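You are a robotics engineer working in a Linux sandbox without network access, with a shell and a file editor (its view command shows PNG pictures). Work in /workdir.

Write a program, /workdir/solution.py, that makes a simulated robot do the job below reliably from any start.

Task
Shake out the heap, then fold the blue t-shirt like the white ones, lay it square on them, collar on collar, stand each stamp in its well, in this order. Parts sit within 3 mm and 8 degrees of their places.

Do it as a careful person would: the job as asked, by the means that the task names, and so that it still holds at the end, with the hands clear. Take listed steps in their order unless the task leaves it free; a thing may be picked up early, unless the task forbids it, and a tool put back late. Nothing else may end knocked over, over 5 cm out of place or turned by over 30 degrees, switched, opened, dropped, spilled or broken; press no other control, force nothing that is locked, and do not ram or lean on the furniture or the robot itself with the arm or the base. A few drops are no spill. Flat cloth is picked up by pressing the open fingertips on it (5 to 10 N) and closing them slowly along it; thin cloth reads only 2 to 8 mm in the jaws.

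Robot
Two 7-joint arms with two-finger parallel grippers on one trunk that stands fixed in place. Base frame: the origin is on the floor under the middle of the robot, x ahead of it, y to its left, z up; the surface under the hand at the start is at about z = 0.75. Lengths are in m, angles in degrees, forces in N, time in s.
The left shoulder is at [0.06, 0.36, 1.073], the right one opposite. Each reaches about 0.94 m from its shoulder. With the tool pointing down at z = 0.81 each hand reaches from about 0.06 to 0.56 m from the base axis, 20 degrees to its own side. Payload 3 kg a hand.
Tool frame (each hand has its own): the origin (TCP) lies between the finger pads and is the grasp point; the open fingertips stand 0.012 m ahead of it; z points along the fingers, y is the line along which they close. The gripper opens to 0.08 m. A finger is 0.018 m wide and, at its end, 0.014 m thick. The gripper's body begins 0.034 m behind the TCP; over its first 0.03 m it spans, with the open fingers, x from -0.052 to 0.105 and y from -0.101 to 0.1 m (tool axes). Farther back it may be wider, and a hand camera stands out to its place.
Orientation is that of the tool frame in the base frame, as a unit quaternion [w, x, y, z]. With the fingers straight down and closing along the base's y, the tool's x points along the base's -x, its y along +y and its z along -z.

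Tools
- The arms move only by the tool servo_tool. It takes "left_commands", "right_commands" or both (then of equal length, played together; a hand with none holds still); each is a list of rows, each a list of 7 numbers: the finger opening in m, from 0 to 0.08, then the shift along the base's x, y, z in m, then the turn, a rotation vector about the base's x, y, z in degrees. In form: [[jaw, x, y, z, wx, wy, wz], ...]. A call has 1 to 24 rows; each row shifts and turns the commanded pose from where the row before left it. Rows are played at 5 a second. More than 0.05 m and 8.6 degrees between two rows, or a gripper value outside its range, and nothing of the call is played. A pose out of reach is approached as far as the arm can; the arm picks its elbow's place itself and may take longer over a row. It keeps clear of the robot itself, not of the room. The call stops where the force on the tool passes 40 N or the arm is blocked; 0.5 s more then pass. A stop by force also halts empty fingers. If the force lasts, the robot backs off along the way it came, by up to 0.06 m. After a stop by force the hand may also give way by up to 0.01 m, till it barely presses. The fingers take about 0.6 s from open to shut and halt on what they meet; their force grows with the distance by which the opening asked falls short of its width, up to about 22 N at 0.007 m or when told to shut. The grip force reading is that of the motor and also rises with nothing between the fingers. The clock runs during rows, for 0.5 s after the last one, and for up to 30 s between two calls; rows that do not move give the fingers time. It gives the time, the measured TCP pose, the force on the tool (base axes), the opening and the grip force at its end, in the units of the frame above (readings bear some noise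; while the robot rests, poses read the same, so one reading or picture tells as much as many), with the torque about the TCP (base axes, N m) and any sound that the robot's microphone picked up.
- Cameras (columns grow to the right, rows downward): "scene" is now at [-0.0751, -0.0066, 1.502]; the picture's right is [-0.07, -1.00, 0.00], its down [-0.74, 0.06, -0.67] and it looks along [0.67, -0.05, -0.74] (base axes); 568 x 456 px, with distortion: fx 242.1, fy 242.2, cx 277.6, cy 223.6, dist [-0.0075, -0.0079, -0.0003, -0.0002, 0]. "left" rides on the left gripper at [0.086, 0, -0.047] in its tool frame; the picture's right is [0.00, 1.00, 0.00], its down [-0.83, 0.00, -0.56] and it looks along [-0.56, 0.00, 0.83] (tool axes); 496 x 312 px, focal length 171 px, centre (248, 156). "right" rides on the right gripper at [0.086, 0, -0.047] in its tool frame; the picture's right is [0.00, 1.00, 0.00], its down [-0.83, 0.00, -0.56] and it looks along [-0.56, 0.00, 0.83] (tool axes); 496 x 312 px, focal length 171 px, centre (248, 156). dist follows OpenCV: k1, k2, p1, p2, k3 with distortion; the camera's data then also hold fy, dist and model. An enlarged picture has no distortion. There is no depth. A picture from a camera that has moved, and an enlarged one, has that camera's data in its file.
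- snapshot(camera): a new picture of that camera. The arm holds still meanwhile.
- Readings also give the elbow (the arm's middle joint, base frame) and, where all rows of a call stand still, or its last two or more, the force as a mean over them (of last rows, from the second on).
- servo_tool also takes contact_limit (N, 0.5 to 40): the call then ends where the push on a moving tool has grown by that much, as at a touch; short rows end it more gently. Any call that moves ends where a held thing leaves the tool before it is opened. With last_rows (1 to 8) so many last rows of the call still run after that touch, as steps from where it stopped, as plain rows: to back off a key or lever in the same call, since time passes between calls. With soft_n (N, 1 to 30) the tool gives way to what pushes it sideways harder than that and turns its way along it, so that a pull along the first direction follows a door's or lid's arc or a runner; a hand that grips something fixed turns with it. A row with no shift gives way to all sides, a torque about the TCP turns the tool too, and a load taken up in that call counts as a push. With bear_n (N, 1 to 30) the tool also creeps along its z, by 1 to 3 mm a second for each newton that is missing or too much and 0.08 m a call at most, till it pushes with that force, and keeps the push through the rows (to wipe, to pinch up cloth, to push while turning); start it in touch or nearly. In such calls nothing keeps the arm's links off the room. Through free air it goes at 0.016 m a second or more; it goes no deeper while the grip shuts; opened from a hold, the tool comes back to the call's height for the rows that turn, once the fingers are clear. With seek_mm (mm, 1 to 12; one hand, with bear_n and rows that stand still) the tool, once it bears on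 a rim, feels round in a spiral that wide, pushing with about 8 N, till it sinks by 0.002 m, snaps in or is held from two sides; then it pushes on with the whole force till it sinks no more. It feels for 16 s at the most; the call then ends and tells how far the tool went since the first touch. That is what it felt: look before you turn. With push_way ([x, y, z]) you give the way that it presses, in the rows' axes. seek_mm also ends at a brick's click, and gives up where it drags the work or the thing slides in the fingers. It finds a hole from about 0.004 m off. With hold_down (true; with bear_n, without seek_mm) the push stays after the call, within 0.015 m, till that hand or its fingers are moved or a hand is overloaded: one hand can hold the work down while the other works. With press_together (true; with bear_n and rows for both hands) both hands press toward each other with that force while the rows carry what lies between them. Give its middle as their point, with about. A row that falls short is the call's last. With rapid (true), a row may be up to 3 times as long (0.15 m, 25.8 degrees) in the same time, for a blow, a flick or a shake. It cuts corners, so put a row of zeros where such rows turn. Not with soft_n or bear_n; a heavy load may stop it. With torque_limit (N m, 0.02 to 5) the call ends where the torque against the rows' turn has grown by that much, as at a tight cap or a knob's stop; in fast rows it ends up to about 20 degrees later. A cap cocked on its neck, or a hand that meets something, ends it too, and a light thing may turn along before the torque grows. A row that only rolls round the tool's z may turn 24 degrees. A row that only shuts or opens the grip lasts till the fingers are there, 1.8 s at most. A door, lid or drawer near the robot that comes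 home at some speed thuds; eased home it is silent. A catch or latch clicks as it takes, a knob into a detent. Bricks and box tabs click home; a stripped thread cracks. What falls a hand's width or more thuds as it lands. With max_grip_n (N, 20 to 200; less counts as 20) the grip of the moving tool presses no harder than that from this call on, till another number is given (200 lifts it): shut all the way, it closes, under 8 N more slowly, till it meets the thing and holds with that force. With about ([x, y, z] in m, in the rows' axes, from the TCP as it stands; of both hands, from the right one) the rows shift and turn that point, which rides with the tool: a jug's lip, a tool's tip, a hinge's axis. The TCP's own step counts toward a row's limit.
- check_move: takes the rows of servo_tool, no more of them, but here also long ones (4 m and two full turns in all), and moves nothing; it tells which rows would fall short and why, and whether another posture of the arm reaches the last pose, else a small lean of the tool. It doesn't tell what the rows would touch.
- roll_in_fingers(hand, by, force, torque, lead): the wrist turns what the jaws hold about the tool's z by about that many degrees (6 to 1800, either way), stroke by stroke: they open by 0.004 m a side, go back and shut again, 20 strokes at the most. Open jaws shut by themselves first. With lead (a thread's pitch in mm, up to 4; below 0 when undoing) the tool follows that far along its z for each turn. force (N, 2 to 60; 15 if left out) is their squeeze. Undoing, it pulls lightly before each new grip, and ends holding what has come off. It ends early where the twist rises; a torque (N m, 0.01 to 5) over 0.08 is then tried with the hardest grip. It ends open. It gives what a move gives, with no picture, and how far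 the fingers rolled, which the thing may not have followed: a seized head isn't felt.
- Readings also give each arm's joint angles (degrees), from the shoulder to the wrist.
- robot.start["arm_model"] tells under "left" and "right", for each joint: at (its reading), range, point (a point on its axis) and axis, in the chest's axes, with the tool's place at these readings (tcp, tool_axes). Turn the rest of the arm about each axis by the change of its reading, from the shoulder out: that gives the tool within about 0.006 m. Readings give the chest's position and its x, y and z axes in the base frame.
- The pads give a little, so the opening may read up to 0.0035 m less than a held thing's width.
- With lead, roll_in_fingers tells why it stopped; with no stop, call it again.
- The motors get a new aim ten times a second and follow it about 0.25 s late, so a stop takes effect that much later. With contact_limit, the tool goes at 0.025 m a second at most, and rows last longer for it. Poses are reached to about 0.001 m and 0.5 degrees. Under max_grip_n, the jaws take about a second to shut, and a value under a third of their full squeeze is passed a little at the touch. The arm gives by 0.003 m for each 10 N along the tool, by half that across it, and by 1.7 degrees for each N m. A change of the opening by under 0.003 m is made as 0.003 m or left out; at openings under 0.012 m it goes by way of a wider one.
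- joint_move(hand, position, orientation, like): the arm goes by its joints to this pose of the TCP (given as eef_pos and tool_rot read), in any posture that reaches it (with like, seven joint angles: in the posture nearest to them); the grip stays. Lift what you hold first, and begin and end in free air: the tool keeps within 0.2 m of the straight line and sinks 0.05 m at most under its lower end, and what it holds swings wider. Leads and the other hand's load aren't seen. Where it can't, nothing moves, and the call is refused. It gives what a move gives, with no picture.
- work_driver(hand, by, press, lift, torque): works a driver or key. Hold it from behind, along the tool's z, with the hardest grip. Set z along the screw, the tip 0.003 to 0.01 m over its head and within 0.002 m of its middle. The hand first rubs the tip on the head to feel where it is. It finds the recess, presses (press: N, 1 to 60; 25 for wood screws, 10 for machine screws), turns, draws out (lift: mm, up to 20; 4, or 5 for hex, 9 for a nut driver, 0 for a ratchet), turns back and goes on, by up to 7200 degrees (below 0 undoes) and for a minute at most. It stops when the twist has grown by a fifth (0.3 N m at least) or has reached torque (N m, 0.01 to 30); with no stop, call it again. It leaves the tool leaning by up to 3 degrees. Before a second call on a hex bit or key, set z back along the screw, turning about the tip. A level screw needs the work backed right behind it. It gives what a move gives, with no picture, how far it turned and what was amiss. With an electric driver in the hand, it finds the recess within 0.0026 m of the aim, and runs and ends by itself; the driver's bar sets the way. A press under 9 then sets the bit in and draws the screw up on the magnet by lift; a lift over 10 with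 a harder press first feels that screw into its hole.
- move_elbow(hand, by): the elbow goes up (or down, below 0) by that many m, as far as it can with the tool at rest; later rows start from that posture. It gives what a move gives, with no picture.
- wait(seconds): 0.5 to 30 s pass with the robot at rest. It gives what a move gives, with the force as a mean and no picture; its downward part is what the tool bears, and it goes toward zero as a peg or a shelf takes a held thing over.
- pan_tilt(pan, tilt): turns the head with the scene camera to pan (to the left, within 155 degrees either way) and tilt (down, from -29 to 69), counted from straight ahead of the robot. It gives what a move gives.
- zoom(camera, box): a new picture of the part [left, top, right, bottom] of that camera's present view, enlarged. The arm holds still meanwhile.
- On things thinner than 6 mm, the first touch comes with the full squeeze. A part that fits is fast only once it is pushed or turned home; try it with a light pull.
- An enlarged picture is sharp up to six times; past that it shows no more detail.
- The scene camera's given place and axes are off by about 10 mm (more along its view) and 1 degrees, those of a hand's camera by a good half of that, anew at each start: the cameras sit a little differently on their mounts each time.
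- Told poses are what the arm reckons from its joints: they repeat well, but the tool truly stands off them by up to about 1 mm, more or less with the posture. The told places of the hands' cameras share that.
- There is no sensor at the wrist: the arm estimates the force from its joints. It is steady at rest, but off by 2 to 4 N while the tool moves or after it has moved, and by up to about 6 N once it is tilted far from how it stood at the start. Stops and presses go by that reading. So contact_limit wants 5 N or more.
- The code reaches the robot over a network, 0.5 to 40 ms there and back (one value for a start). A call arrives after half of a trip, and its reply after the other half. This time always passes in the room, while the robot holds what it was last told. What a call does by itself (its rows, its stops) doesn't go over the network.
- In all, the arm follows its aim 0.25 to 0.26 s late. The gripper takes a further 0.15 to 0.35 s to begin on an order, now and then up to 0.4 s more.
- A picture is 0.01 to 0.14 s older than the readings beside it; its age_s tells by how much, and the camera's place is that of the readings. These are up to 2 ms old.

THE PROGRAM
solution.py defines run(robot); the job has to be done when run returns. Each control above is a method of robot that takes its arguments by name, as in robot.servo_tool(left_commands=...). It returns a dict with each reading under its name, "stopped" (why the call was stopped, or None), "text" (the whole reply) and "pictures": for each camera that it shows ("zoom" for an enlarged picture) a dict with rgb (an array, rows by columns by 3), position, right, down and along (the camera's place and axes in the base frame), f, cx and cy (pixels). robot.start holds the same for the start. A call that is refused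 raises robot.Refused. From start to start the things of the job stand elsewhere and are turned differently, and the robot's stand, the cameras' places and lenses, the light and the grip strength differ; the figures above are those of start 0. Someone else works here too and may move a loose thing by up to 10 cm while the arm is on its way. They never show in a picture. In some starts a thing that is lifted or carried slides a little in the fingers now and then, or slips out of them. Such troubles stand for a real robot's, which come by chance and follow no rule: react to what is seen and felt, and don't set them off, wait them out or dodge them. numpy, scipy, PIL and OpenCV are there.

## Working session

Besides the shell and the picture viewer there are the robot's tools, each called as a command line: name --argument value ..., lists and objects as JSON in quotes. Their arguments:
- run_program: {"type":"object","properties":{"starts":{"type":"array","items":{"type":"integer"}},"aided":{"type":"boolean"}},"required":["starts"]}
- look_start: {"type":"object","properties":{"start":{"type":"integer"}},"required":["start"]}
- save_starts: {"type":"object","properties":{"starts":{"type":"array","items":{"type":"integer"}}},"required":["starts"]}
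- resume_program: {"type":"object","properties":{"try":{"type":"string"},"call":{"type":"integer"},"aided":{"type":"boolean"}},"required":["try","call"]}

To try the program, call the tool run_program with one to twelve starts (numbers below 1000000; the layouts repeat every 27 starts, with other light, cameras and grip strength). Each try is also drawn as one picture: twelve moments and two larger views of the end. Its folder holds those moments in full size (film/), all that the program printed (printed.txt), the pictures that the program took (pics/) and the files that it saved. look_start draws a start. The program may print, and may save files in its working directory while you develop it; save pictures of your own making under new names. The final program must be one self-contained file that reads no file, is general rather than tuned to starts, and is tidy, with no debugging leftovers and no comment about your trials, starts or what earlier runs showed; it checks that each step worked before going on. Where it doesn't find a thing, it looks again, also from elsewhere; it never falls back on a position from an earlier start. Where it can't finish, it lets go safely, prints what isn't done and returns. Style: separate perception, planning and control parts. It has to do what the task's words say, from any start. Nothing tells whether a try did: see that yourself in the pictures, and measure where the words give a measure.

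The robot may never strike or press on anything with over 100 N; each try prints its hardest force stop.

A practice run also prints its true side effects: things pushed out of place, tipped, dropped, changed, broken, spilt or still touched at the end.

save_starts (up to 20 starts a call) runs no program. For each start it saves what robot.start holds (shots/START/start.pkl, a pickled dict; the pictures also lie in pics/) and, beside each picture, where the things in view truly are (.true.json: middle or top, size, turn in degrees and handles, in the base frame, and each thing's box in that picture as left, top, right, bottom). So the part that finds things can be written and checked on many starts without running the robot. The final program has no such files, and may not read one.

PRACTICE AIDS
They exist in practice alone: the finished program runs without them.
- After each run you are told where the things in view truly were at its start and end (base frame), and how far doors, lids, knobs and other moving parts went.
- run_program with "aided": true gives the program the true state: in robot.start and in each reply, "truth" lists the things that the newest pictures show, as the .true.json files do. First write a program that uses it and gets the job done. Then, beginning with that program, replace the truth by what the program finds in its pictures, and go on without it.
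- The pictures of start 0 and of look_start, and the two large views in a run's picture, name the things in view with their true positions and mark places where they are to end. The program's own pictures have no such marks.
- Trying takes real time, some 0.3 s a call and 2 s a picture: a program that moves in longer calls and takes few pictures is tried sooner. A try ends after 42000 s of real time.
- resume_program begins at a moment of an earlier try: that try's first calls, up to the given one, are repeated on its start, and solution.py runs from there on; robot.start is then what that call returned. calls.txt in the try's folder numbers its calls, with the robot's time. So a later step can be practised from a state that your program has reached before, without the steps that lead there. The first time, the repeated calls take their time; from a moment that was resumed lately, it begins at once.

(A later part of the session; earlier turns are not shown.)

View /workdir/v/a.png

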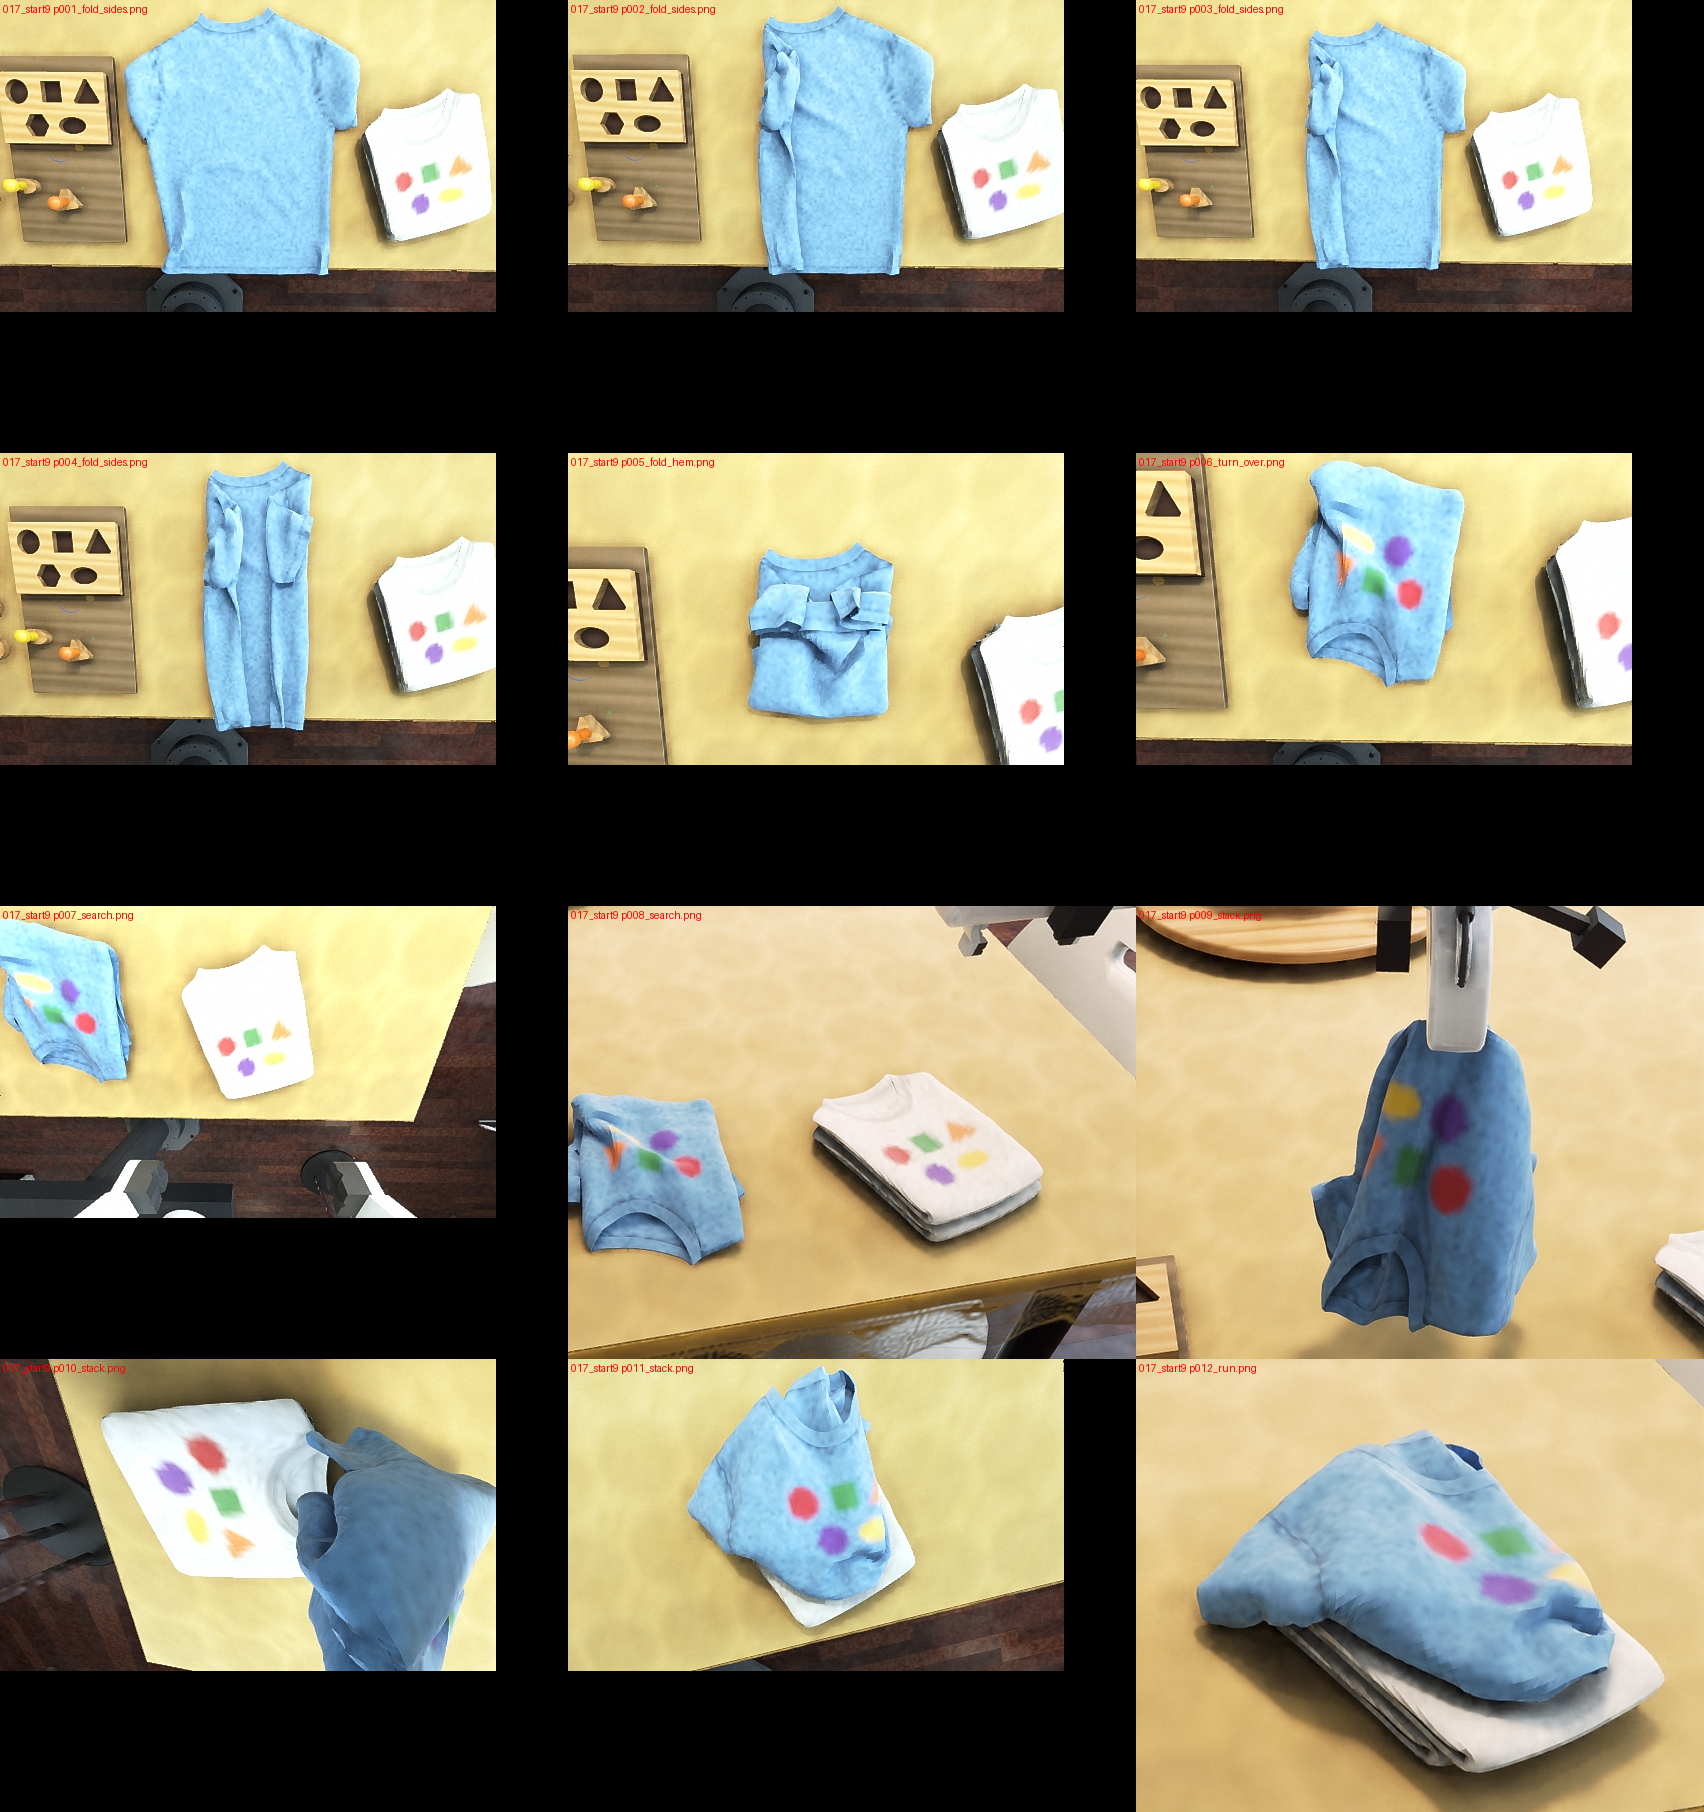

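```bash
cd /workdir
cat src/c3_table.py; grep -n "def pile_outline" -A6 src/*.py; grep -n "def clear_the_way" -B1 -A22 src/e3_stamps.py; grep -n "def in_the_way" -A8 src/*.py; grep -n "def .*spots" -A14 src/d2_stamp_plan.py; sed -n '/^def hue_within/,$p' src/b_view.py
```

```text
PRINT = {"red": (-0.0115, 0.0481), "green": (-0.0104, 0.0037), "orange": (-0.0144, -0.0427),
         "purple": (-0.0553, 0.0264), "yellow": (-0.0541, -0.0232)}
PILE_TOP, PILE_LENGTH, PILE_WIDTH = TABLE + 0.042, 0.229, 0.189


def table_mask(view):
    return hue_within(view, 28, 62) & (view.hsv[..., 1] + 0.45 * view.hsv[..., 2] > 0.64)


def spot_pile(view):
    """The top of the white pile, its x toward the collar, and the pixels of the five marks printed on it."""
    white = (view.hsv[..., 1] < 0.16) & (view.hsv[..., 2] > 0.45)
    inside = ndimage.binary_fill_holes(ndimage.binary_opening(white)) & (view.hsv[..., 1] > 0.22)
    marks = [[middle for middle, _ in blobs(view, hue_within(view, *HUES[colour]) & inside, PILE_TOP, 0.0003, 0.002)]
             for colour in PRINT]
    for seen in product(*marks):
        angle, shift = flat_fit(list(PRINT.values()), seen)
        pile = Body(at_height(shift, PILE_TOP), turn(angle * UP))
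        if np.abs(pile.world(on_floor(PRINT))[:, :2] - seen).max() < 0.012:
            return pile, view.pixels(np.c_[seen, np.full(5, PILE_TOP)])
    return None


def pile_outline(pile):
    corners = np.c_[ring(4, PILE_LENGTH / 2 ** 0.5, PILE_WIDTH / 2 ** 0.5, 45), np.zeros(4)]
    return pile.world(np.vstack([corners, outline_points(corners, 0.03)[0]]))


def find_table_edge(view, ys):
    """How far ahead the table begins."""
    xs = np.arange(0.15, 0.65, 0.002)
    pixels = view.pixels(np.stack(np.broadcast_arrays(xs[:, None], ys[None], TABLE), axis=-1))
    covered = (table_mask(view) & (view.hsv[..., 2] > 0.3)).astype(np.float32)
    on = ndimage.binary_opening((sample(covered, pixels) * view.clear(pixels)).mean(axis=1) > 0.25, np.ones(8))
    first = np.argmax(on)
    return xs[first] if on.any() and first > 4 and view.clear(pixels[first - 4]).any() else None


def find_board_side(view, holder):
    """The y at which the dark board ends on the side of the shirts."""
    xs, ys = holder.p[0] + np.arange(-0.18, 0.0, 0.004), holder.p[1] + np.arange(-0.35, 0.1, 0.002)
    pixels = view.pixels(np.stack(np.broadcast_arrays(xs[None], ys[:, None], TABLE + 0.005), axis=-1))
    yellowness = view.rgb[..., :2].mean(axis=-1, dtype=np.float32) - view.rgb[..., 2]
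    profile = np.median(sample(np.maximum(yellowness, 25), pixels), axis=1)
    return ys[2 + np.argmax(profile[:-4] / profile[4:] * view.clear(pixels[2:-2]).all(axis=1))]


def is_bare(views, point, radius):
    """Whether some view shows nothing but table around a point."""
    spots = at_height(point, TABLE) + np.vstack([np.c_[ring(16, radius * s), np.zeros(16)] for s in (0.3, 0.65, 1)])
    return any(view.clear(view.pixels(spots)).all()
               and sample(table_mask(view).astype(np.float32), view.pixels(spots)).mean() > 0.95 for view in views)
src/c3_table.py:24:def pile_outline(pile):
src/c3_table.py-25-    corners = np.c_[ring(4, PILE_LENGTH / 2 ** 0.5, PILE_WIDTH / 2 ** 0.5, 45), np.zeros(4)]
src/c3_table.py-26-    return pile.world(np.vstack([corners, outline_points(corners, 0.03)[0]]))
src/c3_table.py-27-
src/c3_table.py-28-
src/c3_table.py-29-def find_table_edge(view, ys):
src/c3_table.py-30-    """How far ahead the table begins."""
70-
71:    def clear_the_way(self):
72-        """Moves the stamps that the shirt or the hands would brush against."""
73-        table = self.table
74-        views = table.overviews([table.edge + 0.16, table.board_side + 0.09])
75-        for colour in WELLS:
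76-            with suppress(Trouble):
77-                table.find_stamp(colour, views)
78-        for colour in sorted(table.stamps, key=lambda c: table.stamps[c].tilt):
79-            for _ in range(3):
80-                if colour not in table.stamps or table.stamps[colour].world(HEAD / 2)[1] > table.board_side + 0.07:
81-                    break
82-                with self.arms.recovering():
83-                    self.stand_aside(colour)
84-                with suppress(Trouble):
85-                    table.find_stamp(colour)
86-
87-    def insert(self, colour):
88-        """Takes an upright stamp, lines it up with its well by eye and lowers it in."""
89-        arms, table = self.arms, self.table
90-        taken = self.take(colour, well_poses(colour, table.holder))
91-        held = taken and taken[0]
92-        for nudge in (None, 0, 0, 0.001, -0.001):
93-            held = held and self.in_hand(colour, held)
def hue_within(view, low, high):
    return (view.hsv[..., 0] - low) % 360 < high - low


def knob_mask(view, colour):
    saturation, value = view.hsv[..., 1], view.hsv[..., 2]
    weight, least = VIVID[colour]
    vivid = (saturation + weight * value > least) & (value > 0.12) & view.standing_out
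    return ndimage.binary_fill_holes(hue_within(view, *HUES[colour]) & vivid).astype(np.uint8)


def blue_mask(view):
    return hue_within(view, 175, 238) & (view.hsv[..., 1] + 0.25 * view.hsv[..., 2] > 0.38) & (view.hsv[..., 2] > 0.08)


def blobs(view, mask, z, least, most):
    """Middles and outlines, on the level z, of the mask's patches with an area between least and most."""
    found = []
    for contour in cv2.findContours(mask.astype(np.uint8), cv2.RETR_LIST, cv2.CHAIN_APPROX_NONE)[0]:
        if len(contour) < 8 or cv2.contourArea(contour, True) > 0 or view.rays(contour[:, 0])[:, 2].max() > -0.1:
            continue
        outline = view.on_level(contour[:, 0], z)[:, :2]
        moments = cv2.moments(outline.astype(np.float32))
        if least < moments["m00"] < most:
            found.append((np.array([moments["m10"], moments["m01"]]) / moments["m00"], outline))
    return found


def flat_fit(model, seen):
    """Heading and shift that carry the model's points best onto the seen ones."""
    a, b = (np.asarray(points) @ [1, 1j] for points in (model, seen))
    angle = np.angle(np.vdot(a - a.mean(), b - b.mean()))
    shift = b.mean() - a.mean() * np.exp(1j * angle)
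    return np.degrees(angle), np.array([shift.real, shift.imag])
```

```bash
cd /workdir && wc -l src/* dev/*.py && cat src/a_geom.py src/b_view.py
```

```text
    83 src/a_geom.py
   103 src/b_view.py
    83 src/c1_edges.py
   237 src/c2_stamps.py
    52 src/c3_table.py
   126 src/c4_shirt.py
   124 src/d1_reach.py
    77 src/d2_stamp_plan.py
   167 src/d3_shirt_plan.py
   158 src/e1_arms.py
   127 src/e2_survey.py
   142 src/e3_stamps.py
   271 src/e4_shirt.py
     8 dev/b1.py
     5 dev/b2.py
    21 dev/bench.py
     5 dev/callof.py
    85 dev/ctl0.py
    22 dev/devhead.py
    14 dev/e1.py
    52 dev/e2.py
    95 dev/e3.py
    31 dev/e4.py
    25 dev/e5.py
    21 dev/e6.py
     4 dev/ed.py
    17 dev/first.py
    31 dev/g1.py
    13 dev/g2.py
    13 dev/g3.py
    18 dev/g4.py
    29 dev/g5.py
    14 dev/g6.py
    23 dev/g7.py
     9 dev/g8.py
    14 dev/g9.py
    15 dev/h1.py
     9 dev/h2.py
     4 dev/ids.py
     9 dev/ins.py
    12 dev/layouts.py
    19 dev/lg.py
    50 dev/lib0.py
    11 dev/m.py
    33 dev/mkbench.py
     9 dev/mkid.py
    28 dev/mock.py
    62 dev/mock2.py
     5 dev/mockb.py
    10 dev/mont.py
    25 dev/off.py
     9 dev/ov.py
    12 dev/ov2.py
    16 dev/pairs.py
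    42 dev/prim0.py
    35 dev/prim1.py
    19 dev/rect.py
    19 dev/run_all.py
     6 dev/run_stamps.py
    10 dev/strip.py
  2788 total
from contextlib import contextmanager, suppress
from dataclasses import dataclass
from functools import cached_property
from itertools import permutations, product

import cv2
import numpy as np
from numpy.polynomial import Polynomial
from scipy import ndimage
from scipy.optimize import least_squares
from scipy.spatial.distance import cdist
from scipy.spatial.transform import Rotation
from scipy.stats import theilslopes

HANDS = ("left", "right")
SIDE = {"left": 1, "right": -1}
SHOULDER = {"left": np.array([0.06, 0.36, 1.073]), "right": np.array([0.06, -0.36, 1.073])}
CAMERA_IN_TOOL = np.array([0.086, 0.0, -0.047])
CAMERA_AXES = np.array([[0.0, 1.0, 0.0], [-0.829, 0.0, -0.559], [-0.559, 0.0, 0.829]]).T
UP = np.array([0.0, 0.0, 1.0])
TABLE = 0.75


def unit(v):
    v = np.asarray(v, float)
    return v / np.maximum(np.linalg.norm(v, axis=-1, keepdims=True), 1e-12)


def turn(vector):
    """Rotation matrix of a rotation vector in degrees."""
    return Rotation.from_rotvec(np.radians(vector)).as_matrix()


def turn_vector(matrix):
    return np.degrees(Rotation.from_matrix(matrix).as_rotvec())


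def heading(v):
    return float(np.degrees(np.arctan2(v[1], v[0])))


def direction(angle):
    return np.array([np.cos(np.radians(angle)), np.sin(np.radians(angle))])


def wrap(angle, period=360.0):
    return (angle + period / 2) % period - period / 2


def at_height(point, z):
    return np.array([point[0], point[1], z], float)


class Pose:
    """A hand's pose: az is the heading of its camera's side, lean raises that side, roll tips it sideways.

    With arrays in its fields it stands for many poses at once."""

    def __init__(self, p, az, lean=0.0, roll=0.0, jaw=0.08):
        self.p, self.az, self.lean, self.roll, self.jaw = np.array(p, float), az, lean, roll, jaw

    @property
    def R(self):
        angles = np.stack(np.broadcast_arrays(self.az, self.roll, -self.lean), axis=-1)
        axes = Rotation.from_euler("ZXY", angles.reshape(-1, 3), degrees=True).as_matrix() * [1, -1, -1]
        return axes.reshape(angles.shape + (3,))

    def but(self, z=None, by=(0, 0, 0), **changes):
        pose = Pose(**{**vars(self), **changes})
        pose.p += by
        if z is not None:
            pose.p[2] = z
        return pose

    def toward(self, other, s):
        mix = lambda a, b: a + (b - a) * s
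        return Pose(mix(self.p, other.p), mix(self.az, other.az), mix(self.lean, other.lean),
                    mix(self.roll, other.roll), other.jaw)

    def fitted(self, p, R):
        """The pose at p with orientation R, its heading counted on from this one's."""
        az, roll, lean = Rotation.from_matrix(R * [1, -1, -1]).as_euler("ZXY", degrees=True)
        return Pose(p, self.az + wrap(az - self.az), -lean, roll, self.jaw)
class View:
    """A picture with its camera; mount is the measured error of the camera's place and axes."""

    def __init__(self, picture, camera, mount=np.zeros(6)):
        self.camera, self.rgb, self.f = camera, picture["rgb"], picture["f"]
        self.centre = np.array([picture["cx"], picture["cy"]], float)
        self.told = (np.array(picture["position"], float),
                     np.array([picture["right"], picture["down"], picture["along"]], float).T)
        self.remount(mount)

    def remount(self, mount):
        position, axes = self.told
        self.position, self.axes = position + axes @ mount[:3], axes @ turn(mount[3:])
        return self

    def pixels(self, points):
        local = (np.asarray(points) - self.position) @ self.axes
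        return self.centre + self.f * local[..., :2] / np.maximum(local[..., 2:], 1e-3)

    def rays(self, pixels):
        flat = (np.asarray(pixels, float) - self.centre) / self.f
        return flat @ self.axes[:, :2].T + self.axes[:, 2]

    def on_plane(self, pixels, point, normal=UP):
        rays = self.rays(pixels)
        return self.position + rays * ((point - self.position) @ normal / (rays @ normal))[..., None]

    def on_level(self, pixels, z):
        return self.on_plane(pixels, z * UP)

    def scale(self, point):
        """Pixels per metre at a point."""
        return self.f / max((point - self.position) @ self.axes[:, 2], 1e-3)

    def clear(self, pixels):
        """Whether pixels lie well inside the picture."""
        return np.all((pixels >= 3) & (pixels <= np.array(self.rgb.shape[1::-1]) - 4), axis=-1)

    @cached_property
    def hsv(self):
        return cv2.cvtColor(cv2.GaussianBlur(self.rgb.astype(np.float32) / 255, (0, 0), 0.8), cv2.COLOR_RGB2HSV)

    @cached_property
    def standing_out(self):
        """Where the colour differs from that of the surroundings."""
        window = int(np.clip(0.07 * self.f / (self.position[2] - TABLE), 5, 201)) | 1
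        around = cv2.cvtColor(cv2.medianBlur(self.rgb, window).astype(np.float32) / 255, cv2.COLOR_RGB2HSV)
        return np.hypot((self.hsv[..., 0] - around[..., 0]) / 4, (self.hsv[..., 1] - around[..., 1]) / 0.1) > 1

    @cached_property
    def slopes(self):
        lab = cv2.cvtColor(self.rgb.astype(np.float32) / 255, cv2.COLOR_RGB2Lab) * np.float32([1.0, 2.0, 1.2])
        lab = cv2.GaussianBlur(lab, (0, 0), 1.0)
        return cv2.Sobel(lab, -1, 1, 0, scale=0.125), cv2.Sobel(lab, -1, 0, 1, scale=0.125)


def sample(image, pixels):
    """Bilinear values of an image at pixel positions of any shape."""
    flat = np.asarray(pixels, np.float32).reshape(-1, 2)
    grid = np.zeros((-(-len(flat) // 256) * 256, 2), np.float32)
    grid[:len(flat)] = flat
    values = cv2.remap(image, grid.reshape(-1, 256, 2), None, cv2.INTER_LINEAR, borderMode=cv2.BORDER_REPLICATE)
    return values.reshape(len(grid), -1)[:len(flat)].reshape(np.shape(pixels)[:-1] + image.shape[2:])


HUES = {"red": (-25, 14), "orange": (15, 36), "yellow": (37, 62), "green": (64, 168), "purple": (243, 330)}
VIVID = {"red": (0.9, 0.9), "orange": (0.4, 0.94), "yellow": (0.375, 0.885), "green": (0.3, 0.35), "purple": (0.25, 0.3)}


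def hue_within(view, low, high):
    return (view.hsv[..., 0] - low) % 360 < high - low


def knob_mask(view, colour):
    saturation, value = view.hsv[..., 1], view.hsv[..., 2]
    weight, least = VIVID[colour]
    vivid = (saturation + weight * value > least) & (value > 0.12) & view.standing_out
    return ndimage.binary_fill_holes(hue_within(view, *HUES[colour]) & vivid).astype(np.uint8)


def blue_mask(view):
    return hue_within(view, 175, 238) & (view.hsv[..., 1] + 0.25 * view.hsv[..., 2] > 0.38) & (view.hsv[..., 2] > 0.08)


def blobs(view, mask, z, least, most):
    """Middles and outlines, on the level z, of the mask's patches with an area between least and most."""
    found = []
    for contour in cv2.findContours(mask.astype(np.uint8), cv2.RETR_LIST, cv2.CHAIN_APPROX_NONE)[0]:
        if len(contour) < 8 or cv2.contourArea(contour, True) > 0 or view.rays(contour[:, 0])[:, 2].max() > -0.1:
            continue
        outline = view.on_level(contour[:, 0], z)[:, :2]
        moments = cv2.moments(outline.astype(np.float32))
        if least < moments["m00"] < most:
            found.append((np.array([moments["m10"], moments["m01"]]) / moments["m00"], outline))
    return found


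def flat_fit(model, seen):
    """Heading and shift that carry the model's points best onto the seen ones."""
    a, b = (np.asarray(points) @ [1, 1j] for points in (model, seen))
    angle = np.angle(np.vdot(a - a.mean(), b - b.mean()))
    shift = b.mean() - a.mean() * np.exp(1j * angle)
    return np.degrees(angle), np.array([shift.real, shift.imag])
```

```bash
cd /workdir && cat src/c3_table.py src/c4_shirt.py
```

```text
PRINT = {"red": (-0.0115, 0.0481), "green": (-0.0104, 0.0037), "orange": (-0.0144, -0.0427),
         "purple": (-0.0553, 0.0264), "yellow": (-0.0541, -0.0232)}
PILE_TOP, PILE_LENGTH, PILE_WIDTH = TABLE + 0.042, 0.229, 0.189


def table_mask(view):
    return hue_within(view, 28, 62) & (view.hsv[..., 1] + 0.45 * view.hsv[..., 2] > 0.64)


def spot_pile(view):
    """The top of the white pile, its x toward the collar, and the pixels of the five marks printed on it."""
    white = (view.hsv[..., 1] < 0.16) & (view.hsv[..., 2] > 0.45)
    inside = ndimage.binary_fill_holes(ndimage.binary_opening(white)) & (view.hsv[..., 1] > 0.22)
    marks = [[middle for middle, _ in blobs(view, hue_within(view, *HUES[colour]) & inside, PILE_TOP, 0.0003, 0.002)]
             for colour in PRINT]
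    for seen in product(*marks):
        angle, shift = flat_fit(list(PRINT.values()), seen)
        pile = Body(at_height(shift, PILE_TOP), turn(angle * UP))
        if np.abs(pile.world(on_floor(PRINT))[:, :2] - seen).max() < 0.012:
            return pile, view.pixels(np.c_[seen, np.full(5, PILE_TOP)])
    return None


def pile_outline(pile):
    corners = np.c_[ring(4, PILE_LENGTH / 2 ** 0.5, PILE_WIDTH / 2 ** 0.5, 45), np.zeros(4)]
    return pile.world(np.vstack([corners, outline_points(corners, 0.03)[0]]))


def find_table_edge(view, ys):
    """How far ahead the table begins."""
    xs = np.arange(0.15, 0.65, 0.002)
    pixels = view.pixels(np.stack(np.broadcast_arrays(xs[:, None], ys[None], TABLE), axis=-1))
    covered = (table_mask(view) & (view.hsv[..., 2] > 0.3)).astype(np.float32)
    on = ndimage.binary_opening((sample(covered, pixels) * view.clear(pixels)).mean(axis=1) > 0.25, np.ones(8))
    first = np.argmax(on)
    return xs[first] if on.any() and first > 4 and view.clear(pixels[first - 4]).any() else None


def find_board_side(view, holder):
    """The y at which the dark board ends on the side of the shirts."""
    xs, ys = holder.p[0] + np.arange(-0.18, 0.0, 0.004), holder.p[1] + np.arange(-0.35, 0.1, 0.002)
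    pixels = view.pixels(np.stack(np.broadcast_arrays(xs[None], ys[:, None], TABLE + 0.005), axis=-1))
    yellowness = view.rgb[..., :2].mean(axis=-1, dtype=np.float32) - view.rgb[..., 2]
    profile = np.median(sample(np.maximum(yellowness, 25), pixels), axis=1)
    return ys[2 + np.argmax(profile[:-4] / profile[4:] * view.clear(pixels[2:-2]).all(axis=1))]


def is_bare(views, point, radius):
    """Whether some view shows nothing but table around a point."""
    spots = at_height(point, TABLE) + np.vstack([np.c_[ring(16, radius * s), np.zeros(16)] for s in (0.3, 0.65, 1)])
    return any(view.clear(view.pixels(spots)).all()
               and sample(table_mask(view).astype(np.float32), view.pixels(spots)).mean() > 0.95 for view in views)
CLOTH = TABLE + 0.005
SHIRT_SIDE = np.array([[0.0, 0.16], [0.275, 0.152], [0.25, 0.2], [0.33, 0.236], [0.39, 0.16], [0.425, 0.06]])
SHIRT = np.vstack([SHIRT_SIDE, [[0.41, 0.0]], SHIRT_SIDE[::-1] * [1, -1]])
CUFF_GRIP, HEM_GRIP, SHOULDER_GRIP = np.array([0.325, 0.214]), np.array([0.017, 0.143]), np.array([0.404, 0.12])
HOLDS = {("cuff", "cuff"): (CUFF_GRIP, CUFF_GRIP), ("cuff", "hem"): (CUFF_GRIP, HEM_GRIP), ("hem", "cuff"): (HEM_GRIP, CUFF_GRIP)}
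STEP = 0.002


def shirt_outline(views, middle, z=CLOTH, reach=0.4):
    """Evenly spaced points round the largest patch near a place that is blue in all views, or None."""
    steps = np.arange(-reach, reach, STEP / 2)
    spots = at_height(middle, z) + np.stack(np.broadcast_arrays(steps[None], steps[:, None], 0), axis=-1)
    blue = np.ones(spots.shape[:2], bool)
    for view in views:
        pixels = view.pixels(spots)
        blue &= (sample(ndimage.binary_opening(blue_mask(view)).astype(np.float32), pixels) > 0.5) & view.clear(pixels)
    contours = cv2.findContours(blue.astype(np.uint8), cv2.RETR_EXTERNAL, cv2.CHAIN_APPROX_NONE)[0]
    contour = max(contours, key=cv2.contourArea, default=None)
    if contour is None or cv2.contourArea(contour) * (STEP / 2) ** 2 < 0.003:
        return None
    outline = ndimage.gaussian_filter1d(spots[contour[:, 0, 1], contour[:, 0, 0]], 1.5, axis=0, mode="wrap")
    run = np.cumsum(np.linalg.norm(outline - np.roll(outline, 1, axis=0), axis=1))
    return np.transpose([np.interp(np.arange(0, run[-1], STEP), run, values) for values in outline.T])


def depth_inside(outline, points):
    """How far each point lies inside an outline, seen from above; negative outside."""
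    contour = np.float32(outline[:, :2] * 1000)
    return np.array([cv2.pointPolygonTest(contour, (1000 * p[0], 1000 * p[1]), True) for p in points]) / 1000


def corner_at(outline, index):
    """The point at which a corner of the outline is pinched, and the heading from the corner into the cloth."""
    corner = outline[index]
    inward = unit(outline.take(index + np.r_[-14:-7, 8:15], axis=0, mode="wrap").mean(axis=0) - corner)
    if depth_inside(outline, [corner + 0.015 * inward])[0] < 0.002:
        inward = unit(outline.mean(axis=0) - corner)
    return corner + 0.022 * inward, heading(inward)


def cuff_likeness(outline):
    """For each outline point, how much it is like the corner between a cuff and a free edge of its sleeve (up to 1)."""
    points, likeness = outline[:, :2] @ [1, 1j], []
    for way, bend, length in product((1, -1), (1j, -1j), range(38, 51)):
        start, end, beyond = (np.roll(points, -way * steps) for steps in (-16, length, length + 5))
        likeness.append(np.abs((points - start) / 16 + 2 * (end - points) / length / bend - (beyond - end) / 5))
    return np.max(likeness, axis=0) / (4 * STEP)


def find_tips(outline, middle):
    """Corners by which the shirt can be picked up; those that are like a cuff and lie far from the middle come first."""
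    score = np.linalg.norm(outline - middle, axis=1) + 0.4 * np.maximum(cuff_likeness(outline), 0.8)
    peaks = np.nonzero(score == ndimage.maximum_filter1d(score, 25, mode="wrap"))[0]
    return [corner_at(outline, i) for i in sorted(peaks, key=lambda i: -score[i])]


def find_hold(view, left, right):
    """By which parts the left and the right hand hold the stretched shirt, or None if its shape is unknown."""
    width = np.linalg.norm(right - left)
    sideways, down = np.arange(-0.35, 0.35, 0.005)[:, None], np.arange(0, 0.48, 0.005)[:, None, None]
    pixels = view.pixels((left + right) / 2 + sideways * unit(right - left) - down * UP)
    seen = ndimage.binary_fill_holes(sample(blue_mask(view).astype(np.float32), pixels) > 0.5)
    scores = {None: 0.78}
    for parts, grips in HOLDS.items():
        first, second = grips[0] @ [1, 1j], grips[1] @ [1, -1j]
        flat = (SHIRT @ [1, 1j] - (first + second) / 2) * abs(second - first) / (second - first) / 0.005
        shape = np.zeros(seen.shape, np.uint8)
        for way in (1, -1):
            cv2.fillPoly(shape, [np.int32(np.c_[flat.real + seen.shape[1] / 2, way * flat.imag + 3])], 1)
        moved = [np.roll(shape > 0, shift, (0, 1))[10:-8] for shift in product(range(-6, 7, 2), repeat=2)]
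        overlap = max((model & seen[10:-8]).sum() / (model | seen[10:-8]).sum() for model in moved)
        scores[parts] = overlap - 3 * max(0, abs(width - abs(second - first)) - 0.045)
    LOG("    hold", round(width, 3), np.round(list(scores.values()), 2))  #D
    return max(scores, key=scores.get)


def crossings(local, axis, stations):
    """The least and the greatest value of an outline's other coordinate at stations along one axis."""
    distance = np.abs(local[:, axis, None] - stations)
    other = np.where(distance < distance.min(axis=0) + STEP, local[:, 1 - axis, None], np.nan)
    return np.nanmin(other, axis=0), np.nanmax(other, axis=0)


def fit_panel(outline, frame, length, edges):
    """The frame at the near end of cloth whose sides run straight for a length.

    edges tells for one side (1: left, -1: right) or both how far from the frame's axis it lies at a station."""
    for _ in range(3):
        local = frame.local(outline)
        stations = np.linspace(0.04, length, 25)
        seen = dict(zip((-1, 1), crossings(local, 0, local[:, 0].min() + stations)))
        axis = np.mean([seen[side] - side * edge(stations) for side, edge in edges.items()], axis=0)
        slope, middle = theilslopes(axis, stations, method="joint")[:2]
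        end = np.median(crossings(local, 1, np.linspace(seen[-1][0] + 0.02, seen[1][0] - 0.02, 15))[0])
        frame = Body(frame.world([end, middle, 0]), turn(heading([1, slope]) * UP) @ frame.R)
    return frame


def side_edge(outline, frame, side, stations):
    """How far the cloth reaches to one side of the frame's axis at stations along it."""
    return side * crossings(frame.local(outline), 0, stations)[side > 0]


def shoulder_lack(outline, frame, side):
    """How far the cloth stays short of the shirt's shoulder line on one side."""
    stations = np.linspace(0.05, 0.12, 8)
    return np.mean(np.interp(stations, SHIRT_SIDE[:3:-1, 1], SHIRT_SIDE[:3:-1, 0])
                   - crossings(frame.local(outline), 1, side * stations)[1])


def find_hem(outline):
    """The points at which the left and the right corner of a hem that lies toward the robot are pinched, or None."""
    near = outline[:, 0] < outline[:, 0].min() + 0.14
    left, right = (outline[np.argmax(np.where(near, outline @ [-1, side, 0], -np.inf))] for side in (1, -1))
    if 0.27 < np.linalg.norm(left - right) < 0.35 and np.abs(depth_inside(outline, np.linspace(left, right))).max() < 0.02:
        axes = turn((heading(left - right) - 90) * UP)
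        return {"left": left + axes @ [0.015, -0.013, 0], "right": right + axes @ [0.015, 0.013, 0]}
    return None


def shows_print(view, top):
    """Whether the coloured marks of the shirt's front show on the shirt that hangs by its hem from a point."""
    spots = top + np.array([[0, y, -z] for z in np.arange(0.17, 0.33, 0.005) for y in np.arange(-0.08, 0.08, 0.005)])
    coloured = ~hue_within(view, 175, 238) & (view.hsv[..., 1] > 0.22)
    LOG("    print", sample(coloured.astype(np.float32), view.pixels(spots)).mean().round(3))  #D
    return sample(coloured.astype(np.float32), view.pixels(spots)).mean() > 0.03
```

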